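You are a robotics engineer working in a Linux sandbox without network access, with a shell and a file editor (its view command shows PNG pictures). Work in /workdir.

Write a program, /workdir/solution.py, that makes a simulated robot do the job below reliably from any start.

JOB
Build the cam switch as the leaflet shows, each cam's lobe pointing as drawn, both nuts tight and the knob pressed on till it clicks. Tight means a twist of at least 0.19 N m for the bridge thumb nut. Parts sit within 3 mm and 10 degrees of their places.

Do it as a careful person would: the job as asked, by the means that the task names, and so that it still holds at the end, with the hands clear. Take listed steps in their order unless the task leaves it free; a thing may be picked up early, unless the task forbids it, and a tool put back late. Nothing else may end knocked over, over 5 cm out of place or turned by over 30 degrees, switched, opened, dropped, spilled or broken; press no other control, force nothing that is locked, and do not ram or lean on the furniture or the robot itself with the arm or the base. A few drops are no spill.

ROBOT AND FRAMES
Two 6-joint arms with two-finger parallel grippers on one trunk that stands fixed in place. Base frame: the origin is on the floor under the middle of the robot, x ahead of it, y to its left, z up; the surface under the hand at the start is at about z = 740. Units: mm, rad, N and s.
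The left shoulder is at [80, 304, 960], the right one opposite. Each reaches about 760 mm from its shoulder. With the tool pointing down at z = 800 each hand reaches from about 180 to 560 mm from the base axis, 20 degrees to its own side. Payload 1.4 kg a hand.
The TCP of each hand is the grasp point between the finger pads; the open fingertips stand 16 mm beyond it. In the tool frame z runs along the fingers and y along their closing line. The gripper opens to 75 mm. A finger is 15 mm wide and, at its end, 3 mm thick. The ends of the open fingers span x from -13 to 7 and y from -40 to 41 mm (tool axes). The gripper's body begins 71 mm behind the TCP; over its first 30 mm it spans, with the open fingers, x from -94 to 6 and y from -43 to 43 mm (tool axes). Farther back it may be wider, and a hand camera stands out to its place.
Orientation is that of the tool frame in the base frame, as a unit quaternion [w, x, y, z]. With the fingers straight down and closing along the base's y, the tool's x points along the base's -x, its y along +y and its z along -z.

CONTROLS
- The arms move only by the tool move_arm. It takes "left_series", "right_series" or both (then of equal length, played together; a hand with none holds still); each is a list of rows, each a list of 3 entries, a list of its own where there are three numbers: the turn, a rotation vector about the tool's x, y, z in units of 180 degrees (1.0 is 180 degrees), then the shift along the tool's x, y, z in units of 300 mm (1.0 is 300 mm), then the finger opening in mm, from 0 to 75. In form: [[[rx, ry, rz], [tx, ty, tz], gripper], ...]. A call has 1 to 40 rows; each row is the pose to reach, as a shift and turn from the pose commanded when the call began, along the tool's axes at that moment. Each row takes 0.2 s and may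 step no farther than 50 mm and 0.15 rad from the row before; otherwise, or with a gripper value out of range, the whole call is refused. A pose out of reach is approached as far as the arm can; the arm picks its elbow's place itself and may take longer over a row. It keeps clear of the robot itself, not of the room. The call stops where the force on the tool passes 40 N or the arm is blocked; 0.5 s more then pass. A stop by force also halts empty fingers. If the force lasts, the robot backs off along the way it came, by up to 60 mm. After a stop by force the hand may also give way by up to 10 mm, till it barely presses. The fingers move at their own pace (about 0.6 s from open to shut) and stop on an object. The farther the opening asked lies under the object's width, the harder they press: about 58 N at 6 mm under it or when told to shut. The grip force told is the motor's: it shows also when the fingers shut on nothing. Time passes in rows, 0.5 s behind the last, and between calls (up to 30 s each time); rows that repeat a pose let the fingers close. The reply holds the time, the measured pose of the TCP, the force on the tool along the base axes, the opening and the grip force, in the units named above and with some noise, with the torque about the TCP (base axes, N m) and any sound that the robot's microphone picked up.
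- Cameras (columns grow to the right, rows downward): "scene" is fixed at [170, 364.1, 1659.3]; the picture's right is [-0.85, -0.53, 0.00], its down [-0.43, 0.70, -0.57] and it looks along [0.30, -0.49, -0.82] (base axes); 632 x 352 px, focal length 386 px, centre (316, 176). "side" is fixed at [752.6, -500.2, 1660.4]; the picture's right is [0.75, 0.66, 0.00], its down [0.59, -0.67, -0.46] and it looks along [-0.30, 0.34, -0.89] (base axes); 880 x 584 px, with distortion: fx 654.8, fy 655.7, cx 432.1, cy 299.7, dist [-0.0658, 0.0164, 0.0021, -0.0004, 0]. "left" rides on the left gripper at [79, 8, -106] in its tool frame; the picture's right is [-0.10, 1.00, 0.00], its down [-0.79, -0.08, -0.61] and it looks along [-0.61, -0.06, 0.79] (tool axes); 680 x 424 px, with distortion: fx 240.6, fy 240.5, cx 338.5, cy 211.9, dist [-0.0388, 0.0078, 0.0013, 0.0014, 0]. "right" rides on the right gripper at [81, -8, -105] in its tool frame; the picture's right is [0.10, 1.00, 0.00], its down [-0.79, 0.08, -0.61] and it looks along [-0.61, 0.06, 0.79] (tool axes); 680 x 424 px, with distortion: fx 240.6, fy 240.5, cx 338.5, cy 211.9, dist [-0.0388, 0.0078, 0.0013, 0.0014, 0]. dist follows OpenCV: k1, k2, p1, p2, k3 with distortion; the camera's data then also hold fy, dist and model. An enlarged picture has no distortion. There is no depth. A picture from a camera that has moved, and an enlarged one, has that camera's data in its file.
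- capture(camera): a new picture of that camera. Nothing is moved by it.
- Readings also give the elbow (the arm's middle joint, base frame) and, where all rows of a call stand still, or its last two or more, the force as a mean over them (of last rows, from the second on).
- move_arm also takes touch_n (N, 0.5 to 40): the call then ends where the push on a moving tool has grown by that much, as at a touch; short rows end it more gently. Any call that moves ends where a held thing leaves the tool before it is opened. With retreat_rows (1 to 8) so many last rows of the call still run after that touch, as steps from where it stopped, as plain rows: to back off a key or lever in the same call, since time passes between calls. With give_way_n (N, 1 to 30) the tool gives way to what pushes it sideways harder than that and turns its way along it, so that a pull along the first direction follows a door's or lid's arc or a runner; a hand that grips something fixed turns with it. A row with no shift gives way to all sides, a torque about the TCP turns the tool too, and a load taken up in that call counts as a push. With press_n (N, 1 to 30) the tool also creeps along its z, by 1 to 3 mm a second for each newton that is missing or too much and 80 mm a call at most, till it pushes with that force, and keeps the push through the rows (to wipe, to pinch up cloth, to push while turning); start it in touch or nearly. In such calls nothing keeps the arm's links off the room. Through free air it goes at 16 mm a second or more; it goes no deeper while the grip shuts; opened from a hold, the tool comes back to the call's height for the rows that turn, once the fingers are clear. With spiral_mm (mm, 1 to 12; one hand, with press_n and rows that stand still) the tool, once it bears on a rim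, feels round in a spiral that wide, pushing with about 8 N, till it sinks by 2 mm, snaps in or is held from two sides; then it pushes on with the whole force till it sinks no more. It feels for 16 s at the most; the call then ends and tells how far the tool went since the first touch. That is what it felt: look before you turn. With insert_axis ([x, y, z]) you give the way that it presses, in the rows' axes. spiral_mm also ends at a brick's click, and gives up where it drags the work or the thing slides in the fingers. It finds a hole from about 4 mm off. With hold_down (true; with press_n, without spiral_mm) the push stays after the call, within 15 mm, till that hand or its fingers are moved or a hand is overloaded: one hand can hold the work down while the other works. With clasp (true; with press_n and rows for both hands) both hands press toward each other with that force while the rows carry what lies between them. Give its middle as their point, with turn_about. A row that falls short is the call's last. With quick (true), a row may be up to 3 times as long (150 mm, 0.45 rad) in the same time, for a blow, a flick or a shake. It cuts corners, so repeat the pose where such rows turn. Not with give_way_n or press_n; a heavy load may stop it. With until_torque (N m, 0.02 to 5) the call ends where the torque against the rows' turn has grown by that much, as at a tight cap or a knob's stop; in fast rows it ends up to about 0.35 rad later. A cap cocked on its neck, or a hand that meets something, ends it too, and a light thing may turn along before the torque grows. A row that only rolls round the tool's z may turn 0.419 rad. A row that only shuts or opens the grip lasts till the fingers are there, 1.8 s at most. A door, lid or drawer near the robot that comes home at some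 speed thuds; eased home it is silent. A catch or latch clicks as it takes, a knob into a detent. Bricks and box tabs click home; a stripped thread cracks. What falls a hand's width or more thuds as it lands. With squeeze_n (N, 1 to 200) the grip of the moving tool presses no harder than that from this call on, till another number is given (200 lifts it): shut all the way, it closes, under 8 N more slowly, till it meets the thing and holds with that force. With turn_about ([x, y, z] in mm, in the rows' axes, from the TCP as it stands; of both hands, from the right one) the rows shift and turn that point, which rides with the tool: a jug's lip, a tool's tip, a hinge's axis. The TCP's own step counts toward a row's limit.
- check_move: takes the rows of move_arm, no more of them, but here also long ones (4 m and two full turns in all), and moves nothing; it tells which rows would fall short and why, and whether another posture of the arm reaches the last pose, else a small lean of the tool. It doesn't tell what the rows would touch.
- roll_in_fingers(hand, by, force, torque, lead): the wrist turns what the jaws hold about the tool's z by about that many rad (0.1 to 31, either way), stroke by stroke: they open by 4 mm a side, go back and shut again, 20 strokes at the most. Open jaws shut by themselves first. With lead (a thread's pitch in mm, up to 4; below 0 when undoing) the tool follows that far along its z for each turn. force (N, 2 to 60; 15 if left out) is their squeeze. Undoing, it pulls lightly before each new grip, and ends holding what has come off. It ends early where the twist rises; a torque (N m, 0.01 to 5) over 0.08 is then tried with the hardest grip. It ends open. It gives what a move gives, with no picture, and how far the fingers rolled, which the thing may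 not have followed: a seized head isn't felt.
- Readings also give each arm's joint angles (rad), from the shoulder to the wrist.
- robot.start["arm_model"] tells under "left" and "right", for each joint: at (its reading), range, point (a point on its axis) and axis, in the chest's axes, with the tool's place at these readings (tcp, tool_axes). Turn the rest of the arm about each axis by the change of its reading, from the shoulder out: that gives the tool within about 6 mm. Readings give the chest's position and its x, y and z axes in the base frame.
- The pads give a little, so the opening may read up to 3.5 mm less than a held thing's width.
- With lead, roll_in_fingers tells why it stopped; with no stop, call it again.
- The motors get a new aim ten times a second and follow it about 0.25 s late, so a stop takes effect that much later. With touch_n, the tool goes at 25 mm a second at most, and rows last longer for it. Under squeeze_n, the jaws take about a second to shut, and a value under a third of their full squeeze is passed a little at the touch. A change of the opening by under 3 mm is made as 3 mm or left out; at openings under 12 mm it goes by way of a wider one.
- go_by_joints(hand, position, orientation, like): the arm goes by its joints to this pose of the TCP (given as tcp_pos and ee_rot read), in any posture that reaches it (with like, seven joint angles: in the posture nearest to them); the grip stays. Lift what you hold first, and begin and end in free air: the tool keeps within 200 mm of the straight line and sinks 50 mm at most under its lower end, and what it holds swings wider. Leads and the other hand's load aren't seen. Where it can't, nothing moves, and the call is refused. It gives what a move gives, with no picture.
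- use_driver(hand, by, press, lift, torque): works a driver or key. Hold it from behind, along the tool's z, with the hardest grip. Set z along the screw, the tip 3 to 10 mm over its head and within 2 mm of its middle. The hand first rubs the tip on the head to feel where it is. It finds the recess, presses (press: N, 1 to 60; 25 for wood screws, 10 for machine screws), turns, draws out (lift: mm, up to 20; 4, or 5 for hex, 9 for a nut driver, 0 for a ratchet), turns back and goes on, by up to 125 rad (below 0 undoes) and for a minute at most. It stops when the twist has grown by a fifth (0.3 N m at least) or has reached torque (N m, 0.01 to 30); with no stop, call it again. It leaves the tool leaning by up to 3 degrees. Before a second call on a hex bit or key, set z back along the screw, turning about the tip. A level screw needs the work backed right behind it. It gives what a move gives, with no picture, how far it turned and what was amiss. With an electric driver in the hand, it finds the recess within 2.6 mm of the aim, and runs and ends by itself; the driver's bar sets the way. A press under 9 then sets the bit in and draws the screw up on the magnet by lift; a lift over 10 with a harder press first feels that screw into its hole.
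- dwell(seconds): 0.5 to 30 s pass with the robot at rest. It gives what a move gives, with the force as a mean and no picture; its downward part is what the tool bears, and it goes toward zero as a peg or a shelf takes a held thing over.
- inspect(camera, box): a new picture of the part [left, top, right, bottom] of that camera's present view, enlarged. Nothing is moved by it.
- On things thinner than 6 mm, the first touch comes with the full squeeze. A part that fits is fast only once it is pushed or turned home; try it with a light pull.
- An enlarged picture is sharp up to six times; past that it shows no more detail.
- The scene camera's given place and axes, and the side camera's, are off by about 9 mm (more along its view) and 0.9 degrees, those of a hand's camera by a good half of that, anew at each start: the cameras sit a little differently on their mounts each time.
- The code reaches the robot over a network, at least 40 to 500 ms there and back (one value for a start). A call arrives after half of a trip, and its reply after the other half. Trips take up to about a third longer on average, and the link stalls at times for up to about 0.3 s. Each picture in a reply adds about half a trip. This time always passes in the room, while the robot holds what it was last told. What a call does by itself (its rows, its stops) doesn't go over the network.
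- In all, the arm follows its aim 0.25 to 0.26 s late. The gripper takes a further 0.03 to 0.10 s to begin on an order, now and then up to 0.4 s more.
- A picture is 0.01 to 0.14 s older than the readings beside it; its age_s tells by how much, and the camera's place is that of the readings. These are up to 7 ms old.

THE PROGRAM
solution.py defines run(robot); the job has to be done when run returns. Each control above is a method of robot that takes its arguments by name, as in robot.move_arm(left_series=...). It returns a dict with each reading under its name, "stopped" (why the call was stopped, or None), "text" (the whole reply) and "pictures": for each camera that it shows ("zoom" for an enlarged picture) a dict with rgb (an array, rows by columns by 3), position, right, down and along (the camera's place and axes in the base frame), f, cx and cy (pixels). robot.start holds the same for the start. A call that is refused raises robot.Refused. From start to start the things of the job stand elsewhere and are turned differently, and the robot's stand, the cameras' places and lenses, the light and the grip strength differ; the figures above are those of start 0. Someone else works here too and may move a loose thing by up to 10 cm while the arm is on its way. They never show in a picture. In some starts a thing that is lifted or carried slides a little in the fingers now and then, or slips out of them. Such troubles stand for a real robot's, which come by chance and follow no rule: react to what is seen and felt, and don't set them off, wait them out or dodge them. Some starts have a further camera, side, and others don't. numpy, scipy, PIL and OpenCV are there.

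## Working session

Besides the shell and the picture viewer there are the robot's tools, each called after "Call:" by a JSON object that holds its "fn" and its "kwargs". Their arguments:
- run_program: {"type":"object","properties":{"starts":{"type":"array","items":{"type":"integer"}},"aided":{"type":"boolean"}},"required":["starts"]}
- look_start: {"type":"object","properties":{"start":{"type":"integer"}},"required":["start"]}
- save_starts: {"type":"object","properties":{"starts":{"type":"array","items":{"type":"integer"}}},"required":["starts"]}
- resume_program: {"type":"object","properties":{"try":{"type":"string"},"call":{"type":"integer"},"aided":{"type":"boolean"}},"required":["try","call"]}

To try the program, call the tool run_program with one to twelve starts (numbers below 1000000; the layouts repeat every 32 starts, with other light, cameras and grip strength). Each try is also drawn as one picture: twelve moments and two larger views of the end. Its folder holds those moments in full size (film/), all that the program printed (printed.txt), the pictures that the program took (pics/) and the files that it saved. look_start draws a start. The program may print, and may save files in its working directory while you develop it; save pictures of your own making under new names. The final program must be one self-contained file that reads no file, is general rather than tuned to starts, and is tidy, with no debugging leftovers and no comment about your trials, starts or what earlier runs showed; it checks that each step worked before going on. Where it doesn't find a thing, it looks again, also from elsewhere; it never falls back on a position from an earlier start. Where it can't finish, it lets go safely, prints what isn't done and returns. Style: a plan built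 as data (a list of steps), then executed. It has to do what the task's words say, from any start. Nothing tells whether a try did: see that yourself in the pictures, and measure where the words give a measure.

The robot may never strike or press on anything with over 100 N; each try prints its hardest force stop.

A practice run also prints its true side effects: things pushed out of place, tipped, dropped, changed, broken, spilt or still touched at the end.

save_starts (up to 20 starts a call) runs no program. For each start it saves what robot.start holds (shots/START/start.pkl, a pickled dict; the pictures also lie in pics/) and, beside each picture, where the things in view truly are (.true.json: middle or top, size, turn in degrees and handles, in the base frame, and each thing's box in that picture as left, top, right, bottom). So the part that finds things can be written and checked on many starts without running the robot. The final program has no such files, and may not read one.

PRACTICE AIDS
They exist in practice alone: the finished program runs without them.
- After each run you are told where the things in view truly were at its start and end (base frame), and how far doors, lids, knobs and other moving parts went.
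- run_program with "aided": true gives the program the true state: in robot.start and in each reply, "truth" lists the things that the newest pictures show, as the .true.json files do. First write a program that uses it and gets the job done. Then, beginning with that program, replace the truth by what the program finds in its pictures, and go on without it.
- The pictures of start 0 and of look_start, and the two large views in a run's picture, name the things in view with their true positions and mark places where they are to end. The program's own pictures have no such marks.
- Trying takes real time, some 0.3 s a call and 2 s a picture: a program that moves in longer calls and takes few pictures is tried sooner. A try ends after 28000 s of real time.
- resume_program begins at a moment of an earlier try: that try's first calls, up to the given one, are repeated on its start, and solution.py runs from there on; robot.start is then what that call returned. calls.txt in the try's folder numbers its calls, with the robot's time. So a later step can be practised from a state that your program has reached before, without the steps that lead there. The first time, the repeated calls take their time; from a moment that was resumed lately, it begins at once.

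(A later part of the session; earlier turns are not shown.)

```bash
cd /workdir && sed -n 1,420p solution.py
```

```text
"""Builds the cam switch with the two hand cameras as its only eyes.

Parts are found by fitting their edges, taken with a grip that also suits their seat (by way of
a rest on the table where no such grip is in reach), measured in the hand and steered onto their
posts by sight. Lengths are in mm; poses are 4 x 4 matrices; angles are in rad unless a name or
a helper (rx, ry, rz) says degrees.
"""
from dataclasses import dataclass
from functools import cache, cached_property
from itertools import combinations, product

import cv2
import numpy as np
from scipy import ndimage
from scipy.optimize import least_squares
from scipy.spatial import ConvexHull
from scipy.spatial.transform import Rotation

TABLE = 740.0
UP = np.array([0.0, 0.0, 1.0])
norm = np.linalg.norm


class Trouble(Exception):
    """Something did not go as planned; the step may be tried again."""


# ---------------------------------------------------------------- poses

def turn(vector):
    return cv2.Rodrigues(np.asarray(vector, float))[0]


def turn_of(R):
    return Rotation.from_matrix(R[:3, :3]).as_rotvec()


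def spin(axis, angle):
    """Turns about the x, y or z axis (0, 1, 2), one for each angle."""
    R = np.zeros(np.shape(angle) + (3, 3))
    i, j = (axis + 1) % 3, (axis + 2) % 3
    R[..., axis, axis] = 1
    R[..., i, i] = R[..., j, j] = np.cos(angle)
    R[..., j, i] = np.sin(angle)
    R[..., i, j] = -np.sin(angle)
    return R


def rx(degrees):
    return spin(0, np.radians(degrees))


def ry(degrees):
    return spin(1, np.radians(degrees))


def rz(degrees):
    return spin(2, np.radians(degrees))


def pose(p=(0, 0, 0), R=np.eye(3)):
    T = np.zeros(np.broadcast_shapes(np.shape(p)[:-1], np.shape(R)[:-2]) + (4, 4))
    T[..., :3, :3], T[..., :3, 3], T[..., 3, 3] = R, p, 1
    return T


def inv(T):
    return np.linalg.inv(T)


def at(T, points):
    return np.asarray(points, float) @ T[:3, :3].T + T[:3, 3]


def shifted(T, by):
    return pose(T[..., :3, 3] + by, T[..., :3, :3])


def about(point, R):
    """The motion that turns by R about a point."""
    return pose(point - R @ point, R)


def blend(A, B, share):
    return pose(A[:3, 3] + share * (B[:3, 3] - A[:3, 3]), A[:3, :3] @ turn(share * turn_of(inv(A) @ B)))


def unit(v):
    return v / max(norm(v), 1e-9)


def degrees_of(T):
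    return np.degrees(norm(turn_of(T)))


def angles(A, B):
    """The angles between poses, any number at a time."""
    return np.arccos(np.clip(((A[..., :3, :3] * B[..., :3, :3]).sum((-1, -2)) - 1) / 2, -1, 1))


def degrees_between(a, b):
    return np.degrees(np.arccos(np.clip(unit(a) @ unit(b), -1, 1)))


def lean(tools):
    """Degrees by which the fingers are off straight down."""
    return np.degrees(np.arccos(np.clip(-tools[..., 2, 2], -1, 1)))


def heading(v):
    return np.degrees(np.arctan2(v[1], v[0]))


def wrapped(degrees):
    return (degrees + 180) % 360 - 180


def pointing(yaw, tilt):
    """Tool axes with a level closing line; the fingers point down and by tilt toward yaw."""
    return rz(yaw) @ ry(180 - tilt)


# ---------------------------------------------------------------- seeing

GOOD_FIT = 0.5
DIRECTIONS = 8  # edge directions told apart in the coarse search


def ring(radius, count, centre=(0, 0), start=0):
    angle = np.radians(start + np.arange(count) * 360 / count)
    return centre + radius * np.c_[np.cos(angle), np.sin(angle)]


def rect(length, width, centre=(0, 0)):
    return np.array([[-1, -1], [1, -1], [1, 1], [-1, 1]]) * [length / 2, width / 2] + centre


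def level(outline, z):
    return np.c_[outline, np.full(len(outline), z)]


class Shape:
    """Weighted edge points to look for, and convex solids that hide things or stand in the way."""

    def __init__(self):
        self.edge = np.zeros((0, 7))  # place, direction, weight
        self.cones = []
        self.planes = np.zeros((0, 4))
        self.first = []
        self.pieces = []
        self.corners = np.zeros((0, 3))

    def line(self, a, b, weight, count):
        if weight:
            self.edge = np.vstack([self.edge, self.dots(a, b, weight, count)])

    @staticmethod
    def dots(a, b, weight, count):
        a, b = np.array(a, float), np.array(b, float)
        share = 0.05 + 0.9 * (np.arange(count) + 0.5) / count
        return np.c_[a + np.outer(share, b - a), np.tile([*unit(b - a), weight], (count, 1))]

    def circle(self, centre, z, radius, weight, count, span=(0, 360)):
        angle = np.radians(span[0] + (np.arange(count) + 0.5) / count * (span[1] - span[0]))
        c, s = np.cos(angle), np.sin(angle)
        self.edge = np.vstack([self.edge, np.c_[level(centre + radius * np.c_[c, s], z), -s, c, 0 * s, weight + 0 * s]])

    def outline(self, corners, weight, count):
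        for a, b in zip(corners, np.roll(corners, 1, 0)):
            self.line(a, b, weight, count)

    def solid(self, *corners):
        corners = np.vstack(corners)
        self.first.append(len(self.planes))
        self.planes = np.vstack([self.planes, np.unique(ConvexHull(corners).equations.round(4), axis=0)])
        self.pieces.append(corners)
        self.corners = np.vstack(self.pieces)

    def prism(self, foot, top, weights, counts):
        """Weights are for the top, side and foot edges; counts for the level and the side edges."""
        self.solid(foot, top)
        self.outline(top, weights[0], counts[0])
        self.outline(foot, weights[2], counts[0])
        for a, b in zip(foot, top):
            self.line(a, b, weights[1], counts[1])

    def cone(self, centre, z0, r0, z1, r1, weight=0, count=0):
        self.solid(level(ring(r0, 16, centre), z0), level(ring(r1, 16, centre), z1))
        if weight:
            self.cones.append((np.array(centre), z0, r0, z1, r1, weight, count))

    def add(self, other, T, weight):
        """Takes in an upright shape at pose T, its edges weighted anew."""
        for corners in other.pieces:
            self.solid(at(T, corners))
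        place, way, weights = np.split(other.edge, [3, 6], 1)
        self.edge = np.vstack([self.edge, np.c_[at(T, place), way @ T[:3, :3].T, weight * weights]])

    def edges(self, eye):
        """The fixed edges and the outlines of the round faces as seen from the eye."""
        edges = [self.edge]
        for centre, z0, r0, z1, r1, weight, count in self.cones:
            toward = eye[:2] - centre
            cosine = (r0 + (r1 - r0) * (eye[2] - z0) / (z1 - z0)) / max(norm(toward), 1e-6)
            for side in (-1, 1) if abs(cosine) < 1 else ():
                angle = np.arctan2(toward[1], toward[0]) + side * np.arccos(cosine)
                out = np.array([np.cos(angle), np.sin(angle)])
                edges.append(self.dots([*centre + r0 * out, z0], [*centre + r1 * out, z1], weight, count))
        return np.vstack(edges)

    def crossings(self, starts, ways, margin):
        """Where lines enter and leave each solid, grown by a margin."""
        rate = np.atleast_2d(ways) @ self.planes[:, :3].T
        rate[np.abs(rate) < 1e-9] = 1e-9
        cross = (margin - starts @ self.planes[:, :3].T - self.planes[:, 3]) / rate
        return (np.maximum.reduceat(np.where(rate < 0, cross, -np.inf), self.first, axis=1),
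                np.minimum.reduceat(np.where(rate > 0, cross, np.inf), self.first, axis=1))

    def hides(self, eye, points, margin):
        enter, leave = self.crossings(eye, points - eye, margin)
        return ((enter < leave) & (enter < 1) & (leave > 0)).any(1)

    def samples(self, shares, cell):
        """Points on the solids, at most one in a cell of that size, the highest first."""
        points = np.array([a + share * (b - a) for corners in self.pieces for a, b in combinations(corners, 2)
                           for share in np.linspace(0, 1, shares)])
        points = np.vstack([self.corners, points])
        points = points[np.argsort(-points[:, 2], kind="stable")]
        return points[np.unique(np.floor(points / cell), axis=0, return_index=True)[1]]


class Slab(Shape):
    """A box with rounded edges; where its outline runs on them depends on the eye."""

    def __init__(self, length, width, height, radius):
        super().__init__()
        cut = 0.3 * radius
        outline = rect(length - 2 * cut, width - 2 * cut)
        self.prism(level(outline, cut), level(outline, height - cut), (1, 0.5, 0.7), (10, 2))
        self.radius = radius
        self.bulge = np.sign(self.edge[:, :3] - UP * height / 2) * (1 - np.abs(self.edge[:, 3:6])) / np.sqrt(2)

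    def edges(self, eye):
        edge = super().edges(eye)
        box = edge[:len(self.bulge)]
        across = np.cross(box[:, 3:6], eye - box[:, :3])
        across /= norm(across, axis=1, keepdims=True) + 1e-9
        share = (across * self.bulge).sum(1)
        inner = np.abs(share) < np.sqrt(0.5)
        box[:, :3] += across * (~inner * self.radius * (np.sign(share) - share))[:, None]
        box[inner, 6] *= 0.3
        return edge


class View:
    """An undistorted picture and the pose of the camera that took it."""

    def __init__(self, picture, camera):
        self.camera, self.f = camera, picture["f"]
        self.centre = np.array([picture["cx"], picture["cy"]]) - 0.5
        self.rgb = picture["rgb"]
        self.image = cv2.GaussianBlur(self.rgb.astype(np.float32), (0, 0), 0.8)
        self.size = np.array(self.rgb.shape[1::-1])

    def project(self, local):
        return local[..., :2] / np.maximum(local[..., 2:], 1e-3) * self.f + self.centre

    def pixel(self, points):
        return self.project(at(inv(self.camera), points))

    def ray(self, pixel):
        return unit(self.camera[:3, :3] @ [*(pixel - self.centre) / self.f, 1])

    def inside(self, pixels, border=3):
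        return ((pixels > border) & (pixels < self.size - 1 - border)).all(-1)

    def visible(self, shape, T, screens=()):
        """Edge points in sight, their weights, pixels and normals. Screens are (shape, pose) pairs."""
        M = inv(self.camera) @ T
        eye = inv(M)[:3, 3]
        edge = shape.edges(eye)
        local = at(M, edge[:, :3])
        edge = edge[(local[:, 2] > 20) & self.inside(self.project(local))]
        if shape.first:
            edge = edge[~shape.hides(eye, edge[:, :3], -0.15)]
        for screen, S in screens:
            edge = edge[~screen.hides(at(inv(S), self.camera[:3, 3]), at(inv(S) @ T, edge[:, :3]), 0.7)]
        local = at(M, edge[:, :3])
        pixels = self.project(local)
        along = self.project(local + 0.1 * edge[:, 3:6] @ M[:3, :3].T) - pixels
        length = norm(along, axis=1)
        keep = length > 0.012 * self.f / local[:, 2]
        normals = along[keep, ::-1] / length[keep, None] * [-1, 1]
        return edge[keep, :3], edge[keep, 6], pixels[keep], normals

    def edges_near(self, pixels, normals, reach):
        """The three strongest edges along each normal: their offsets and how sure they are."""
        steps = np.arange(-reach - 2, reach + 3)
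        profile = 0
        for aside in (-1.5, 0, 1.5):
            grid = (pixels + aside * normals[:, ::-1] * [1, -1])[:, None] + steps[:, None] * normals[:, None]
            profile = profile + cv2.remap(self.image, grid.astype(np.float32), None, cv2.INTER_LINEAR,
                                          borderMode=cv2.BORDER_REPLICATE) / 3
        slope = np.sqrt(((profile[:, 2:] - profile[:, :-2]) ** 2).mean(2)) / 2
        a, b, c = slope[:, :-2], slope[:, 1:-1], slope[:, 2:]
        strength = np.where((b > a) & (b >= c), b, 0)
        offset = steps[2:-2] + 0.5 * (a - c) / np.minimum(a - 2 * b + c, -1e-6) * (strength > 0)
        best = np.argsort(-strength, axis=1)[:, :3]
        strength = np.take_along_axis(strength, best, 1)
        sure = strength ** 2 / (strength ** 2 + 1.5 ** 2) * np.sqrt(strength / (strength[:, :1] + 1e-6))
        return np.take_along_axis(offset, best, 1), sure

    def least_met(self, shape, T, screens):
        """The share of a shape's edges that is met in its worst direction. A fit to a straight line has little."""
        _, weights, pixels, normals = self.visible(shape, T, screens)
        if len(weights) < 3:
            return 0
        offsets, sure = self.edges_near(pixels, normals, 3)
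        across = weights * (ring(1, 2 * DIRECTIONS) @ normals.T) ** 2
        return (across @ (sure * np.exp(-offsets ** 2 / 2)).max(1) / (across.sum(1) + 1e-6)).min()

    def edge_maps(self, shrink):
        """For each direction, how much more edge there is at a pixel than round it."""
        small = cv2.resize(self.image, None, fx=1 / shrink, fy=1 / shrink, interpolation=cv2.INTER_AREA)
        image = 16 * np.sqrt(small + 4)
        gx, gy = cv2.Sobel(image, -1, 1, 0) / 8, cv2.Sobel(image, -1, 0, 1) / 8
        a, b = (gx * gx - gy * gy).mean(2), 2 * (gx * gy).mean(2)
        strength, angle = np.hypot(a, b), np.arctan2(b, a)
        maps = []
        for k in range(DIRECTIONS):
            edge = strength / (strength + 1.5 ** 2) * np.maximum(np.cos(angle - 2 * np.pi * k / DIRECTIONS), 0) ** 2
            edge = (edge + cv2.dilate(edge, np.ones((3, 3), np.uint8))) / 2
            maps.append(edge - 0.6 * cv2.blur(edge, (13, 13)))
        return np.array(maps, np.float32)


def score_of(found):
    return found[1]


def search(shape, guesses, view, radius, shrink=2, screens=()):
    """Slides each guessed pose over the picture by up to radius pixels; gives them back best first."""
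    r = int(radius / shrink)
    maps = np.pad(view.edge_maps(shrink), ((0, 0), (r + 1, r + 1), (r + 1, r + 1)))
    found = []
    for T in guesses:
        _, weights, pixels, normals = view.visible(shape, T, screens)
        if len(weights) < 12:
            continue
        bins = np.round(np.arctan2(normals[:, 1], normals[:, 0]) / np.pi * DIRECTIONS).astype(int) % DIRECTIONS
        votes = np.zeros((2 * r + 1, 2 * r + 1), np.float32)
        for k, (x, y), weight in zip(bins, ((pixels + 0.5) / shrink).astype(int) + 1, weights.astype(np.float32)):
            votes += weight * maps[k, y:y + 2 * r + 1, x:x + 2 * r + 1]
        y, x = np.unravel_index(votes.argmax(), votes.shape)
        was, now = view.ray(pixels.mean(0)), view.ray(pixels.mean(0) + np.array([x - r, y - r]) * shrink)
        found.append((votes[y, x] / (weights.sum() + 10), about(view.camera[:3, 3], turn(np.cross(was, now))) @ T))
    return [T for _, T in sorted(found, key=lambda item: -item[0])]


def best_of(shape, guesses, view, radius, shrink, screens, count):
    likely = search(shape, guesses, view, radius, shrink, screens)[:count]
    fits = [fit([(shape, view)], T, (12, 6, 3, 3), screens) for T in likely]
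    return max(fits, key=score_of, default=(guesses[0], 0))


def track(shape, views, T, radius, screens, turns=(np.eye(3),), spread=None):
    """Finds a thing again within so many mm of a pose, or of that pose turned about its origin."""
    pixels = radius * views[0].f / norm(T[:3, 3] - views[0].camera[:3, 3])
    guesses = search(shape, [T @ pose(R=R) for R in turns], views[0], pixels, 3, screens)[:3]
    fits = [fit([(shape, view) for view in views], guess, (12, 6, 3, 3), screens, spread) for guess in [T, *guesses]]
    return max(fits, key=score_of)


def fit(sights, T, reaches=(12, 6, 3), screens=(), spread=None):
    """Pulls a pose onto the edges in (shape, view) pairs. Gives the pose and the share of edges met.

    With spread (mm and degrees along and about the shape's axes) the first guess counts as a measurement."""
    guess, score = T, 0
    trust = np.zeros(6) if spread is None else 1 / (np.array(spread) * np.r_[1, 1, 1, np.radians([1, 1, 1])]) ** 2
    for reach in reaches:
        matches = []
        for shape, view in sights:
            points, weights, pixels, normals = view.visible(shape, T, screens)
            if len(points) > 2:
                offsets, sure = view.edges_near(pixels, normals, reach)
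                matches.append((view, points, weights, normals, (pixels * normals).sum(1)[:, None] + offsets, sure))
        if not matches:
            return T, 0
        for sigma in np.maximum(reach * np.array([0.6, 0.4, 0.28, 0.2, 0.2]), 0.6):
            back = inv(T) @ guess
            H, g, met, total = np.diag(trust), trust * np.r_[back[:3, 3], turn_of(back)], 0, 5
            for view, points, weights, normals, targets, sure in matches:
                M = inv(view.camera) @ T
                local = at(M, points)
                miss = targets - (view.project(local) * normals).sum(1)[:, None]
                pull = sure / (1 + (miss / sigma) ** 2) ** 2
                pick = np.arange(len(miss)), pull.argmax(1)
                in_depth = -(normals * local[:, :2]).sum(1) / local[:, 2]
                slide = np.c_[normals, in_depth] * view.f / local[:, 2:] @ M[:3, :3]
                J = np.c_[slide, np.cross(points, slide)]
                w = pull[pick] * weights / sigma ** 2
                H, g = H + J.T @ (J * w[:, None]), g + J.T @ (w * miss[pick])
                met, total = met + weights @ (sure[pick] * np.exp(-miss[pick] ** 2 / 2)), total + weights.sum()
            step = np.linalg.solve(H + np.diag([0.02] * 3 + [30] * 3), g)
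            T, score = T @ pose(step[:3], turn(step[3:])), met / total
    return T, score


# ---------------------------------------------------------------- shapes
# The base's frame lies in the middle of the plate's underside, x toward the shaft. Each part's
# frame lies in its underside too, z up when it is seated.

BASE_HEIGHT = TABLE + 3.5  # it stands on feet
PLATE_TOP = 11.85
STUDS = [(-56, 0), (56, 0)]
SHAFT = (13, 0)
PIN_CENTRE = (-17, 0)
PIN_OFFSETS = np.array([(-5.15, -11.1), (5.15, 11.1)])
PIN_TIP, SHOULDER, SHAFT_TIP, STUD_TIP = 73.5, 75, 94, 95
AXIS = (0, 0)
```

Call:
{"fn": "run_program", "kwargs": {"starts": [119,120,123,124,125,126,127,128,129,130,135,136], "aided": false}}

```text
start 119: the program ran to its end; ended at 1773 s after 959 calls; force stops 0; side effects: none; picture: runs/041_start119/film.png
truly, at the start (base frame, mm): cam switch base middle [541.0, 79.0, 789.0], turned -71.0 degrees; fibre barrier middle [550.0, 383.0, 757.0], turned -90.0 degrees; lever switch middle [503.0, 451.0, 745.0], turned -126.0 degrees; red cam middle [477.0, -73.0, 756.0], turned 0.0 degrees; fibre barrier middle [550.0, 331.0, 757.0], turned -90.0 degrees; lever switch middle [482.0, 351.0, 753.0], turned 19.0 degrees; yellow cam middle [487.0, -158.0, 756.0], turned -116.0 degrees; fibre barrier middle [550.0, 279.0, 757.0], turned -90.0 degrees; lever switch middle [426.0, 320.0, 749.0], turned 17.0 degrees; blue cam middle [573.0, -253.0, 748.0], turned -28.0 degrees; fibre barrier middle [550.0, 227.0, 757.0], turned -90.0 degrees; lever switch middle [480.0, 229.0, 753.0], turned -90.0 degrees; white cam middle [549.0, -110.0, 756.0], turned -41.0 degrees; switch bridge middle [603.0, -135.0, 752.0], turned -90.0 degrees; bridge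 thumb nut middle [662.0, 318.0, 747.0], turned -168.0 degrees; bridge thumb nut middle [493.0, 290.0, 755.0], turned -143.0 degrees
truly, at the end (base frame, mm): cam switch base middle [541.0, 79.0, 789.0], turned -71.0 degrees; fibre barrier middle [536.0, 95.0, 804.0], turned 109.0 degrees; lever switch middle [535.0, 97.0, 812.0], turned -70.0 degrees; red cam middle [549.0, 68.0, 764.0], turned 19.0 degrees; fibre barrier middle [536.0, 95.0, 774.0], turned -70.0 degrees; lever switch middle [535.0, 97.0, 797.0], turned -71.0 degrees; yellow cam middle [542.0, 66.0, 779.0], turned -161.0 degrees; fibre barrier middle [535.0, 95.0, 758.0], turned -71.0 degrees; lever switch middle [535.0, 97.0, 766.0], turned -71.0 degrees; blue cam middle [547.0, 63.0, 794.0], turned -70.0 degrees; fibre barrier middle [535.0, 95.0, 789.0], turned -71.0 degrees; lever switch middle [535.0, 97.0, 781.0], turned -72.0 degrees; white cam middle [542.0, 66.0, 810.0], turned -161.0 degrees; switch bridge middle [541.0, 79.0, 823.0], turned -71.0 degrees; bridge thumb nut middle [560.0, 26.0, 834.0], turned 124.0 degrees; bridge thumb nut middle [523.0, 132.0, 834.0], turned -164.0 degrees
The thumb nut holds against 0.39 N m.
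The thumb nut holds against 0.39 N m.
The knob has clicked home.
The cam switch is built.

start 120: the program ran to its end; ended at 1788 s after 1012 calls; force stops 0; side effects: none; picture: runs/041_start120/film.png
truly, at the start (base frame, mm): cam switch base middle [529.0, 73.0, 789.0], turned -92.0 degrees; fibre barrier middle [550.0, 383.0, 757.0], turned -90.0 degrees; lever switch middle [440.0, 457.0, 745.0], turned -136.0 degrees; red cam middle [604.0, -126.0, 756.0], turned -4.0 degrees; fibre barrier middle [550.0, 331.0, 757.0], turned -90.0 degrees; lever switch middle [439.0, 394.0, 753.0], turned 64.0 degrees; yellow cam middle [477.0, -133.0, 756.0], turned 0.0 degrees; fibre barrier middle [550.0, 279.0, 757.0], turned -90.0 degrees; lever switch middle [431.0, 303.0, 752.0], turned 92.0 degrees; blue cam middle [444.0, -198.0, 756.0], turned -84.0 degrees; fibre barrier middle [550.0, 227.0, 757.0], turned -90.0 degrees; lever switch middle [480.0, 228.0, 753.0], turned -90.0 degrees; white cam middle [534.0, -93.0, 756.0], turned 133.0 degrees; switch bridge middle [576.0, -229.0, 752.0], turned 121.0 degrees; bridge thumb nut middle [634.0, 439.0, 747.0], turned -108.0 degrees; bridge thumb nut middle [605.0, 225.0, 755.0], turned -51.0 degrees
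truly, at the end (base frame, mm): cam switch base middle [529.0, 73.0, 789.0], turned -92.0 degrees; fibre barrier middle [530.0, 90.0, 804.0], turned -92.0 degrees; lever switch middle [530.0, 91.0, 781.0], turned -92.0 degrees; red cam middle [532.0, 60.0, 764.0], turned -3.0 degrees; fibre barrier middle [530.0, 90.0, 758.0], turned -93.0 degrees; lever switch middle [530.0, 92.0, 766.0], turned -92.0 degrees; yellow cam middle [525.0, 61.0, 779.0], turned 177.0 degrees; fibre barrier middle [530.0, 91.0, 774.0], turned -92.0 degrees; lever switch middle [530.0, 91.0, 812.0], turned -92.0 degrees; blue cam middle [528.0, 57.0, 794.0], turned -92.0 degrees; fibre barrier middle [530.0, 90.0, 789.0], turned -92.0 degrees; lever switch middle [530.0, 92.0, 797.0], turned -92.0 degrees; white cam middle [525.0, 61.0, 810.0], turned 178.0 degrees; switch bridge middle [529.0, 73.0, 823.0], turned -93.0 degrees; bridge thumb nut middle [527.0, 17.0, 834.0], turned 162.0 degrees; bridge thumb nut middle [532.0, 129.0, 834.0], turned -116.0 degrees
Trying again: the switch is no longer where it was seen.
The thumb nut holds against 0.54 N m.
The thumb nut holds against 0.37 N m.
The knob has clicked home.
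The cam switch is built.

start 123: the program ran to its end; ended at 1719 s after 946 calls; force stops 0; side effects: none; picture: runs/041_start123/film.png
truly, at the start (base frame, mm): cam switch base middle [510.0, -141.0, 789.0], turned -98.0 degrees; fibre barrier middle [550.0, 183.0, 757.0], turned -90.0 degrees; lever switch middle [668.0, 154.0, 745.0], turned -70.0 degrees; red cam middle [488.0, -305.0, 756.0], turned -77.0 degrees; fibre barrier middle [550.0, 131.0, 757.0], turned -90.0 degrees; lever switch middle [664.0, 247.0, 745.0], turned -34.0 degrees; yellow cam middle [529.0, -443.0, 752.0], turned -95.0 degrees; fibre barrier middle [550.0, 79.0, 757.0], turned -90.0 degrees; lever switch middle [480.0, 80.0, 753.0], turned -90.0 degrees; blue cam middle [437.0, -459.0, 748.0], turned -164.0 degrees; fibre barrier middle [550.0, 27.0, 757.0], turned -90.0 degrees; lever switch middle [427.0, 172.0, 750.0], turned -64.0 degrees; white cam middle [545.0, -302.0, 756.0], turned 94.0 degrees; switch bridge middle [575.0, -436.0, 751.0], turned -90.0 degrees; bridge thumb nut middle [440.0, 247.0, 747.0], turned 5.0 degrees; bridge thumb nut middle [609.0, 65.0, 755.0], turned -90.0 degrees
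truly, at the end (base frame, mm): cam switch base middle [509.0, -140.0, 789.0], turned -98.0 degrees; fibre barrier middle [512.0, -124.0, 789.0], turned -98.0 degrees; lever switch middle [512.0, -122.0, 812.0], turned -98.0 degrees; red cam middle [511.0, -154.0, 764.0], turned -8.0 degrees; fibre barrier middle [512.0, -123.0, 758.0], turned 81.0 degrees; lever switch middle [512.0, -122.0, 797.0], turned -97.0 degrees; yellow cam middle [504.0, -152.0, 779.0], turned 172.0 degrees; fibre barrier middle [512.0, -124.0, 774.0], turned 82.0 degrees; lever switch middle [511.0, -122.0, 781.0], turned -98.0 degrees; blue cam middle [507.0, -157.0, 794.0], turned -98.0 degrees; fibre barrier middle [511.0, -124.0, 804.0], turned -98.0 degrees; lever switch middle [512.0, -122.0, 766.0], turned -98.0 degrees; white cam middle [504.0, -153.0, 810.0], turned 172.0 degrees; switch bridge middle [509.0, -141.0, 823.0], turned -98.0 degrees; bridge thumb nut middle [517.0, -85.0, 834.0], turned 0.0 degrees; bridge thumb nut middle [502.0, -196.0, 834.0], turned 175.0 degrees
Trying again: the switch cannot be made out in the hand.
The thumb nut holds against 0.38 N m.
The thumb nut holds against 0.40 N m.
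The knob has clicked home.
The cam switch is built.

start 124: the program ran to its end; ended at 2345 s after 1091 calls; force stops 0; side effects: none; picture: runs/041_start124/film.png
truly, at the start (base frame, mm): cam switch base middle [526.0, 2.0, 789.0], turned -86.0 degrees; fibre barrier middle [550.0, 283.0, 757.0], turned -90.0 degrees; lever switch middle [442.0, 305.0, 753.0], turned 65.0 degrees; red cam middle [477.0, -173.0, 756.0], turned 0.0 degrees; fibre barrier middle [550.0, 231.0, 757.0], turned -90.0 degrees; lever switch middle [604.0, 244.0, 753.0], turned 60.0 degrees; yellow cam middle [449.0, -234.0, 756.0], turned -142.0 degrees; fibre barrier middle [550.0, 179.0, 757.0], turned -90.0 degrees; lever switch middle [457.0, 156.0, 753.0], turned -72.0 degrees; blue cam middle [443.0, -321.0, 756.0], turned -65.0 degrees; fibre barrier middle [550.0, 127.0, 757.0], turned -90.0 degrees; lever switch middle [424.0, 214.0, 747.0], turned -180.0 degrees; white cam middle [560.0, -194.0, 756.0], turned 170.0 degrees; switch bridge middle [633.0, -327.0, 752.0], turned 146.0 degrees; bridge thumb nut middle [501.0, 287.0, 755.0], turned 53.0 degrees; bridge thumb nut middle [642.0, 148.0, 751.0], turned -100.0 degrees
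truly, at the end (base frame, mm): cam switch base middle [526.0, 3.0, 789.0], turned -86.0 degrees; fibre barrier middle [525.0, 20.0, 774.0], turned -86.0 degrees; lever switch middle [525.0, 21.0, 781.0], turned -86.0 degrees; red cam middle [530.0, -10.0, 764.0], turned 2.0 degrees; fibre barrier middle [524.0, 20.0, 758.0], turned 94.0 degrees; lever switch middle [524.0, 21.0, 812.0], turned -86.0 degrees; yellow cam middle [523.0, -10.0, 779.0], turned -176.0 degrees; fibre barrier middle [525.0, 20.0, 789.0], turned -86.0 degrees; lever switch middle [524.0, 21.0, 797.0], turned -86.0 degrees; blue cam middle [527.0, -14.0, 794.0], turned -86.0 degrees; fibre barrier middle [525.0, 20.0, 804.0], turned -86.0 degrees; lever switch middle [525.0, 21.0, 766.0], turned -85.0 degrees; white cam middle [523.0, -11.0, 810.0], turned -173.0 degrees; switch bridge middle [526.0, 3.0, 823.0], turned -85.0 degrees; bridge thumb nut middle [522.0, 58.0, 834.0], turned -34.0 degrees; bridge thumb nut middle [530.0, -53.0, 834.0], turned -139.0 degrees
The thumb nut holds against 0.50 N m.
Trying again: the thumb nut is no longer where it was seen.
The thumb nut holds against 0.43 N m.
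The knob has clicked home.
The cam switch is built.

start 125: the program ran to its end; ended at 1617 s after 899 calls; force stops 0; side effects: none; picture: runs/041_start125/film.png
truly, at the start (base frame, mm): cam switch base middle [537.0, -11.0, 789.0], turned -66.0 degrees; fibre barrier middle [550.0, 283.0, 757.0], turned -90.0 degrees; lever switch middle [645.0, 330.0, 745.0], turned 40.0 degrees; red cam middle [477.0, -173.0, 756.0], turned 0.0 degrees; fibre barrier middle [550.0, 231.0, 757.0], turned -90.0 degrees; lever switch middle [453.0, 210.0, 753.0], turned -53.0 degrees; yellow cam middle [436.0, -375.0, 748.0], turned -101.0 degrees; fibre barrier middle [550.0, 179.0, 757.0], turned -90.0 degrees; lever switch middle [610.0, 163.0, 753.0], turned 14.0 degrees; blue cam middle [569.0, -339.0, 752.0], turned -149.0 degrees; fibre barrier middle [550.0, 127.0, 757.0], turned -90.0 degrees; lever switch middle [480.0, 128.0, 753.0], turned -90.0 degrees; white cam middle [547.0, -198.0, 756.0], turned 77.0 degrees; switch bridge middle [603.0, -235.0, 752.0], turned -90.0 degrees; bridge thumb nut middle [551.0, 342.0, 747.0], turned -143.0 degrees; bridge thumb nut middle [427.0, 288.0, 752.0], turned 174.0 degrees
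truly, at the end (base frame, mm): cam switch base middle [536.0, -12.0, 789.0], turned -68.0 degrees; fibre barrier middle [530.0, 4.0, 804.0], turned -69.0 degrees; lever switch middle [529.0, 5.0, 812.0], turned -68.0 degrees; red cam middle [544.0, -23.0, 764.0], turned 22.0 degrees; fibre barrier middle [530.0, 4.0, 789.0], turned -68.0 degrees; lever switch middle [529.0, 6.0, 766.0], turned -67.0 degrees; yellow cam middle [538.0, -25.0, 779.0], turned -159.0 degrees; fibre barrier middle [530.0, 4.0, 758.0], turned -67.0 degrees; lever switch middle [529.0, 5.0, 797.0], turned -68.0 degrees; blue cam middle [543.0, -27.0, 794.0], turned -67.0 degrees; fibre barrier middle [529.0, 4.0, 774.0], turned -68.0 degrees; lever switch middle [529.0, 5.0, 781.0], turned -67.0 degrees; white cam middle [538.0, -25.0, 810.0], turned -158.0 degrees; switch bridge middle [536.0, -11.0, 823.0], turned -67.0 degrees; bridge thumb nut middle [515.0, 40.0, 834.0], turned 169.0 degrees; bridge thumb nut middle [558.0, -63.0, 834.0], turned 140.0 degrees
The thumb nut holds against 0.40 N m.
Trying again: the thumb nut is no longer where it was seen.
Trying again: no thumb nut is found within reach.
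The thumb nut holds against 0.40 N m.
The knob has clicked home.
The cam switch is built.

start 126: the program ran to its end; ended at 1620 s after 830 calls; force stops 0; side effects: none; picture: runs/041_start126/film.png
truly, at the start (base frame, mm): cam switch base middle [515.0, -44.0, 789.0], turned -91.0 degrees; fibre barrier middle [550.0, 283.0, 757.0], turned -90.0 degrees; lever switch middle [563.0, 353.0, 745.0], turned 26.0 degrees; red cam middle [476.0, -173.0, 756.0], turned 0.0 degrees; fibre barrier middle [550.0, 231.0, 757.0], turned -90.0 degrees; lever switch middle [480.0, 232.0, 753.0], turned -90.0 degrees; yellow cam middle [500.0, -233.0, 756.0], turned -177.0 degrees; fibre barrier middle [550.0, 179.0, 757.0], turned -90.0 degrees; lever switch middle [429.0, 284.0, 751.0], turned -118.0 degrees; blue cam middle [521.0, -316.0, 756.0], turned -157.0 degrees; fibre barrier middle [550.0, 127.0, 757.0], turned -90.0 degrees; lever switch middle [480.0, 128.0, 753.0], turned -90.0 degrees; white cam middle [540.0, -173.0, 756.0], turned 0.0 degrees; switch bridge middle [668.0, -300.0, 749.0], turned 164.0 degrees; bridge thumb nut middle [436.0, 197.0, 755.0], turned -137.0 degrees; bridge thumb nut middle [609.0, 148.0, 755.0], turned 57.0 degrees
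truly, at the end (base frame, mm): cam switch base middle [514.0, -44.0, 789.0], turned -91.0 degrees; fibre barrier middle [514.0, -27.0, 804.0], turned -91.0 degrees; lever switch middle [514.0, -26.0, 797.0], turned -91.0 degrees; red cam middle [518.0, -57.0, 764.0], turned -1.0 degrees; fibre barrier middle [514.0, -27.0, 789.0], turned -90.0 degrees; lever switch middle [514.0, -26.0, 781.0], turned -91.0 degrees; yellow cam middle [510.0, -57.0, 779.0], turned 179.0 degrees; fibre barrier middle [514.0, -27.0, 774.0], turned -90.0 degrees; lever switch middle [514.0, -25.0, 812.0], turned -91.0 degrees; blue cam middle [514.0, -60.0, 794.0], turned -92.0 degrees; fibre barrier middle [515.0, -27.0, 758.0], turned -91.0 degrees; lever switch middle [515.0, -26.0, 766.0], turned -90.0 degrees; white cam middle [511.0, -57.0, 810.0], turned -179.0 degrees; switch bridge middle [514.0, -43.0, 823.0], turned -91.0 degrees; bridge thumb nut middle [515.0, 12.0, 834.0], turned -164.0 degrees; bridge thumb nut middle [513.0, -100.0, 834.0], turned -158.0 degrees
Trying again: the base is not where it was.
The thumb nut holds against 0.37 N m.
Trying again: the right arm was stopped on its way.
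The thumb nut holds against 0.45 N m.
The knob has clicked home.
The cam switch is built.

start 127: the program ran to its end; ended at 2226 s after 970 calls; force stops 0; side effects: none; picture: runs/041_start127/film.png
truly, at the start (base frame, mm): cam switch base middle [550.0, -135.0, 789.0], turned -109.0 degrees; fibre barrier middle [550.0, 183.0, 757.0], turned -90.0 degrees; lever switch middle [608.0, 296.0, 745.0], turned -78.0 degrees; red cam middle [488.0, -283.0, 756.0], turned -180.0 degrees; fibre barrier middle [550.0, 131.0, 757.0], turned -90.0 degrees; lever switch middle [504.0, 91.0, 753.0], turned 103.0 degrees; yellow cam middle [535.0, -341.0, 756.0], turned 123.0 degrees; fibre barrier middle [550.0, 79.0, 757.0], turned -90.0 degrees; lever switch middle [430.0, 136.0, 751.0], turned 100.0 degrees; blue cam middle [474.0, -476.0, 748.0], turned -71.0 degrees; fibre barrier middle [550.0, 27.0, 757.0], turned -90.0 degrees; lever switch middle [503.0, 38.0, 753.0], turned 173.0 degrees; white cam middle [541.0, -273.0, 756.0], turned 0.0 degrees; switch bridge middle [603.0, -335.0, 752.0], turned -90.0 degrees; bridge thumb nut middle [601.0, 182.0, 755.0], turned -105.0 degrees; bridge thumb nut middle [622.0, 25.0, 755.0], turned -60.0 degrees
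truly, at the end (base frame, mm): cam switch base middle [549.0, -135.0, 789.0], turned -109.0 degrees; fibre barrier middle [555.0, -119.0, 758.0], turned -109.0 degrees; lever switch middle [555.0, -117.0, 797.0], turned -109.0 degrees; red cam middle [549.0, -148.0, 764.0], turned -19.0 degrees; fibre barrier middle [555.0, -119.0, 804.0], turned 71.0 degrees; lever switch middle [555.0, -117.0, 781.0], turned -108.0 degrees; yellow cam middle [542.0, -146.0, 779.0], turned 161.0 degrees; fibre barrier middle [555.0, -119.0, 789.0], turned -108.0 degrees; lever switch middle [555.0, -118.0, 812.0], turned -109.0 degrees; blue cam middle [544.0, -151.0, 794.0], turned -109.0 degrees; fibre barrier middle [555.0, -119.0, 774.0], turned -110.0 degrees; lever switch middle [556.0, -118.0, 766.0], turned -109.0 degrees; white cam middle [542.0, -146.0, 810.0], turned 161.0 degrees; switch bridge middle [549.0, -135.0, 823.0], turned -109.0 degrees; bridge thumb nut middle [568.0, -82.0, 834.0], turned 103.0 degrees; bridge thumb nut middle [531.0, -188.0, 834.0], turned -154.0 degrees
Trying again: the switch is no longer where it was seen.
The thumb nut holds against 0.37 N m.
The thumb nut holds against 0.40 N m.
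The knob has clicked home.
The cam switch is built.

start 128: the program ran to its end; ended at 1786 s after 944 calls; force stops 0; side effects: none; picture: runs/041_start128/film.png
truly, at the start (base frame, mm): cam switch base middle [502.0, -123.0, 789.0], turned -94.0 degrees; fibre barrier middle [550.0, 183.0, 757.0], turned -90.0 degrees; lever switch middle [665.0, 189.0, 745.0], turned 38.0 degrees; red cam middle [474.0, -306.0, 756.0], turned -25.0 degrees; fibre barrier middle [550.0, 131.0, 757.0], turned -90.0 degrees; lever switch middle [665.0, 109.0, 745.0], turned -117.0 degrees; yellow cam middle [460.0, -427.0, 756.0], turned 31.0 degrees; fibre barrier middle [550.0, 79.0, 757.0], turned -90.0 degrees; lever switch middle [424.0, 190.0, 747.0], turned 0.0 degrees; blue cam middle [562.0, -442.0, 752.0], turned -124.0 degrees; fibre barrier middle [550.0, 27.0, 757.0], turned -90.0 degrees; lever switch middle [480.0, 28.0, 753.0], turned -90.0 degrees; white cam middle [541.0, -273.0, 756.0], turned 0.0 degrees; switch bridge middle [603.0, -335.0, 752.0], turned -90.0 degrees; bridge thumb nut middle [437.0, 256.0, 747.0], turned -125.0 degrees; bridge thumb nut middle [603.0, 58.0, 755.0], turned 118.0 degrees
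truly, at the end (base frame, mm): cam switch base middle [502.0, -124.0, 789.0], turned -95.0 degrees; fibre barrier middle [503.0, -107.0, 774.0], turned 87.0 degrees; lever switch middle [504.0, -105.0, 812.0], turned -95.0 degrees; red cam middle [505.0, -137.0, 764.0], turned -3.0 degrees; fibre barrier middle [503.0, -107.0, 789.0], turned 87.0 degrees; lever switch middle [503.0, -105.0, 797.0], turned -94.0 degrees; yellow cam middle [497.0, -137.0, 779.0], turned 175.0 degrees; fibre barrier middle [504.0, -107.0, 758.0], turned -94.0 degrees; lever switch middle [504.0, -106.0, 766.0], turned -95.0 degrees; blue cam middle [501.0, -140.0, 794.0], turned -94.0 degrees; fibre barrier middle [504.0, -107.0, 804.0], turned 87.0 degrees; lever switch middle [503.0, -106.0, 781.0], turned -95.0 degrees; white cam middle [498.0, -136.0, 810.0], turned 175.0 degrees; switch bridge middle [502.0, -124.0, 823.0], turned -94.0 degrees; bridge thumb nut middle [506.0, -68.0, 834.0], turned 174.0 degrees; bridge thumb nut middle [498.0, -179.0, 834.0], turned 41.0 degrees
Trying again: a place is out of the right arm's reach.
Trying again: a place is out of the right arm's reach.
The thumb nut holds against 0.44 N m.
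The thumb nut holds against 0.37 N m.
The knob has clicked home.
The cam switch is built.

start 129: the program ran to its end; ended at 1770 s after 961 calls; force stops 0; side effects: none; picture: runs/041_start129/film.png
truly, at the start (base frame, mm): cam switch base middle [502.0, 37.0, 789.0], turned -55.0 degrees; fibre barrier middle [550.0, 333.0, 757.0], turned -90.0 degrees; lever switch middle [605.0, 326.0, 753.0], turned -173.0 degrees; red cam middle [474.0, -138.0, 756.0], turned 69.0 degrees; fibre barrier middle [550.0, 281.0, 757.0], turned -90.0 degrees; lever switch middle [647.0, 388.0, 745.0], turned -29.0 degrees; yellow cam middle [484.0, -226.0, 756.0], turned 119.0 degrees; fibre barrier middle [550.0, 229.0, 757.0], turned -90.0 degrees; lever switch middle [645.0, 193.0, 750.0], turned 132.0 degrees; blue cam middle [537.0, -310.0, 748.0], turned 146.0 degrees; fibre barrier middle [550.0, 177.0, 757.0], turned -90.0 degrees; lever switch middle [467.0, 202.0, 753.0], turned 160.0 degrees; white cam middle [541.0, -123.0, 756.0], turned 0.0 degrees; switch bridge middle [606.0, -195.0, 752.0], turned -176.0 degrees; bridge thumb nut middle [482.0, 386.0, 747.0], turned 71.0 degrees; bridge thumb nut middle [594.0, 190.0, 755.0], turned 174.0 degrees
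truly, at the end (base frame, mm): cam switch base middle [502.0, 38.0, 789.0], turned -55.0 degrees; fibre barrier middle [492.0, 52.0, 804.0], turned -55.0 degrees; lever switch middle [491.0, 53.0, 781.0], turned -56.0 degrees; red cam middle [512.0, 29.0, 764.0], turned 35.0 degrees; fibre barrier middle [492.0, 51.0, 774.0], turned -56.0 degrees; lever switch middle [491.0, 53.0, 812.0], turned -55.0 degrees; yellow cam middle [507.0, 25.0, 779.0], turned -145.0 degrees; fibre barrier middle [492.0, 52.0, 789.0], turned -55.0 degrees; lever switch middle [492.0, 53.0, 797.0], turned -56.0 degrees; blue cam middle [512.0, 24.0, 794.0], turned -55.0 degrees; fibre barrier middle [492.0, 52.0, 758.0], turned -55.0 degrees; lever switch middle [491.0, 52.0, 766.0], turned -56.0 degrees; white cam middle [507.0, 25.0, 810.0], turned -144.0 degrees; switch bridge middle [502.0, 38.0, 823.0], turned -55.0 degrees; bridge thumb nut middle [470.0, 83.0, 834.0], turned -113.0 degrees; bridge thumb nut middle [534.0, -8.0, 834.0], turned 166.0 degrees
Trying again: the switch is no longer where it was seen.
Trying again: the switch cannot be made out in the hand.
Trying again: the left arm was stopped on its way.
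The thumb nut holds against 0.45 N m.
The thumb nut holds against 0.38 N m.
The knob has clicked home.
The cam switch is built.

start 130: the program ran to its end; ended at 1653 s after 825 calls; force stops 0; side effects: none; picture: runs/041_start130/film.png
truly, at the start (base frame, mm): cam switch base middle [487.0, 66.0, 789.0], turned -107.0 degrees; fibre barrier middle [550.0, 383.0, 757.0], turned -90.0 degrees; lever switch middle [488.0, 390.0, 753.0], turned -36.0 degrees; red cam middle [477.0, -73.0, 756.0], turned 0.0 degrees; fibre barrier middle [550.0, 331.0, 757.0], turned -90.0 degrees; lever switch middle [494.0, 459.0, 745.0], turned -130.0 degrees; yellow cam middle [477.0, -277.0, 748.0], turned 118.0 degrees; fibre barrier middle [550.0, 279.0, 757.0], turned -90.0 degrees; lever switch middle [480.0, 280.0, 753.0], turned -90.0 degrees; blue cam middle [542.0, -169.0, 756.0], turned 153.0 degrees; fibre barrier middle [550.0, 227.0, 757.0], turned -90.0 degrees; lever switch middle [480.0, 228.0, 753.0], turned -90.0 degrees; white cam middle [553.0, -102.0, 756.0], turned 66.0 degrees; switch bridge middle [603.0, -135.0, 752.0], turned -90.0 degrees; bridge thumb nut middle [634.0, 347.0, 755.0], turned -3.0 degrees; bridge thumb nut middle [426.0, 321.0, 751.0], turned 110.0 degrees
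truly, at the end (base frame, mm): cam switch base middle [487.0, 66.0, 789.0], turned -108.0 degrees; fibre barrier middle [492.0, 82.0, 774.0], turned 71.0 degrees; lever switch middle [492.0, 84.0, 797.0], turned -109.0 degrees; red cam middle [486.0, 53.0, 764.0], turned -18.0 degrees; fibre barrier middle [492.0, 83.0, 758.0], turned -108.0 degrees; lever switch middle [492.0, 84.0, 781.0], turned -107.0 degrees; yellow cam middle [479.0, 55.0, 779.0], turned 161.0 degrees; fibre barrier middle [492.0, 82.0, 789.0], turned -108.0 degrees; lever switch middle [492.0, 84.0, 766.0], turned -108.0 degrees; blue cam middle [481.0, 51.0, 794.0], turned -108.0 degrees; fibre barrier middle [491.0, 82.0, 804.0], turned -108.0 degrees; lever switch middle [492.0, 84.0, 812.0], turned -108.0 degrees; white cam middle [479.0, 55.0, 810.0], turned 162.0 degrees; switch bridge middle [486.0, 66.0, 823.0], turned -108.0 degrees; bridge thumb nut middle [470.0, 13.0, 834.0], turned -109.0 degrees; bridge thumb nut middle [504.0, 120.0, 834.0], turned -165.0 degrees
Trying again: the switch is no longer where it was seen.
Trying again: the bridge cannot be made out in the hand.
The thumb nut holds against 0.44 N m.
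The thumb nut holds against 0.47 N m.
The knob has clicked home.
The cam switch is built.

start 135: the program ran to its end; ended at 1763 s after 944 calls; force stops 0; side effects: none; picture: runs/041_start135/film.png
truly, at the start (base frame, mm): cam switch base middle [515.0, 79.0, 789.0], turned -55.0 degrees; fibre barrier middle [550.0, 383.0, 757.0], turned -90.0 degrees; lever switch middle [557.0, 451.0, 745.0], turned -32.0 degrees; red cam middle [424.0, -102.0, 752.0], turned 81.0 degrees; fibre barrier middle [550.0, 331.0, 757.0], turned -90.0 degrees; lever switch middle [642.0, 359.0, 750.0], turned 140.0 degrees; yellow cam middle [561.0, -166.0, 756.0], turned 126.0 degrees; fibre barrier middle [550.0, 279.0, 757.0], turned -90.0 degrees; lever switch middle [427.0, 379.0, 751.0], turned -134.0 degrees; blue cam middle [492.0, -183.0, 756.0], turned 171.0 degrees; fibre barrier middle [550.0, 227.0, 757.0], turned -90.0 degrees; lever switch middle [629.0, 225.0, 753.0], turned 167.0 degrees; white cam middle [511.0, -107.0, 756.0], turned -77.0 degrees; switch bridge middle [629.0, -175.0, 752.0], turned 84.0 degrees; bridge thumb nut middle [661.0, 440.0, 747.0], turned 99.0 degrees; bridge thumb nut middle [465.0, 278.0, 755.0], turned 114.0 degrees
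truly, at the end (base frame, mm): cam switch base middle [514.0, 79.0, 789.0], turned -55.0 degrees; fibre barrier middle [505.0, 93.0, 758.0], turned -55.0 degrees; lever switch middle [504.0, 95.0, 781.0], turned -56.0 degrees; red cam middle [525.0, 71.0, 764.0], turned 34.0 degrees; fibre barrier middle [505.0, 94.0, 774.0], turned -55.0 degrees; lever switch middle [504.0, 95.0, 812.0], turned -56.0 degrees; yellow cam middle [519.0, 67.0, 779.0], turned -145.0 degrees; fibre barrier middle [505.0, 94.0, 789.0], turned -55.0 degrees; lever switch middle [504.0, 94.0, 766.0], turned -55.0 degrees; blue cam middle [524.0, 66.0, 794.0], turned -55.0 degrees; fibre barrier middle [505.0, 93.0, 804.0], turned -55.0 degrees; lever switch middle [504.0, 95.0, 797.0], turned -55.0 degrees; white cam middle [519.0, 67.0, 810.0], turned -145.0 degrees; switch bridge middle [515.0, 79.0, 823.0], turned -55.0 degrees; bridge thumb nut middle [546.0, 33.0, 834.0], turned 29.0 degrees; bridge thumb nut middle [482.0, 125.0, 834.0], turned 46.0 degrees
Trying again: the switch cannot be made out in the hand.
Trying again: the left arm was stopped on its way.
Trying again: the left arm was stopped on its way.
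The thumb nut holds against 0.42 N m.
The thumb nut holds against 0.38 N m.
The knob has clicked home.
The cam switch is built.

start 136: the program ran to its end; ended at 1765 s after 937 calls; force stops 0; side effects: none; picture: runs/041_start136/film.png
truly, at the start (base frame, mm): cam switch base middle [517.0, 92.0, 789.0], turned -104.0 degrees; fibre barrier middle [550.0, 383.0, 757.0], turned -90.0 degrees; lever switch middle [459.0, 451.0, 745.0], turned 111.0 degrees; red cam middle [436.0, -94.0, 756.0], turned -135.0 degrees; fibre barrier middle [550.0, 331.0, 757.0], turned -90.0 degrees; lever switch middle [547.0, 459.0, 745.0], turned 46.0 degrees; yellow cam middle [524.0, -151.0, 756.0], turned -99.0 degrees; fibre barrier middle [550.0, 279.0, 757.0], turned -90.0 degrees; lever switch middle [458.0, 274.0, 753.0], turned 123.0 degrees; blue cam middle [483.0, -261.0, 748.0], turned -23.0 degrees; fibre barrier middle [550.0, 227.0, 757.0], turned -90.0 degrees; lever switch middle [480.0, 229.0, 753.0], turned -90.0 degrees; white cam middle [543.0, -79.0, 756.0], turned 128.0 degrees; switch bridge middle [594.0, -240.0, 750.0], turned -16.0 degrees; bridge thumb nut middle [645.0, 382.0, 749.0], turned -51.0 degrees; bridge thumb nut middle [649.0, 286.0, 752.0], turned -89.0 degrees
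truly, at the end (base frame, mm): cam switch base middle [516.0, 92.0, 789.0], turned -104.0 degrees; fibre barrier middle [520.0, 108.0, 804.0], turned -104.0 degrees; lever switch middle [521.0, 110.0, 766.0], turned -104.0 degrees; red cam middle [516.0, 79.0, 764.0], turned -15.0 degrees; fibre barrier middle [521.0, 108.0, 789.0], turned -103.0 degrees; lever switch middle [521.0, 110.0, 812.0], turned -105.0 degrees; yellow cam middle [510.0, 80.0, 779.0], turned 166.0 degrees; fibre barrier middle [520.0, 108.0, 758.0], turned -103.0 degrees; lever switch middle [521.0, 110.0, 781.0], turned -105.0 degrees; blue cam middle [512.0, 76.0, 794.0], turned -102.0 degrees; fibre barrier middle [521.0, 108.0, 774.0], turned -104.0 degrees; lever switch middle [521.0, 110.0, 797.0], turned -103.0 degrees; white cam middle [510.0, 80.0, 810.0], turned 166.0 degrees; switch bridge middle [517.0, 91.0, 823.0], turned -105.0 degrees; bridge thumb nut middle [530.0, 146.0, 834.0], turned -83.0 degrees; bridge thumb nut middle [503.0, 38.0, 834.0], turned -124.0 degrees
The thumb nut holds against 0.38 N m.
Trying again: the thumb nut is no longer where it was seen.
Trying again: the thumb nut lies otherwise than it seemed.
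The thumb nut holds against 0.45 N m.
The knob has clicked home.
The cam switch is built.
```

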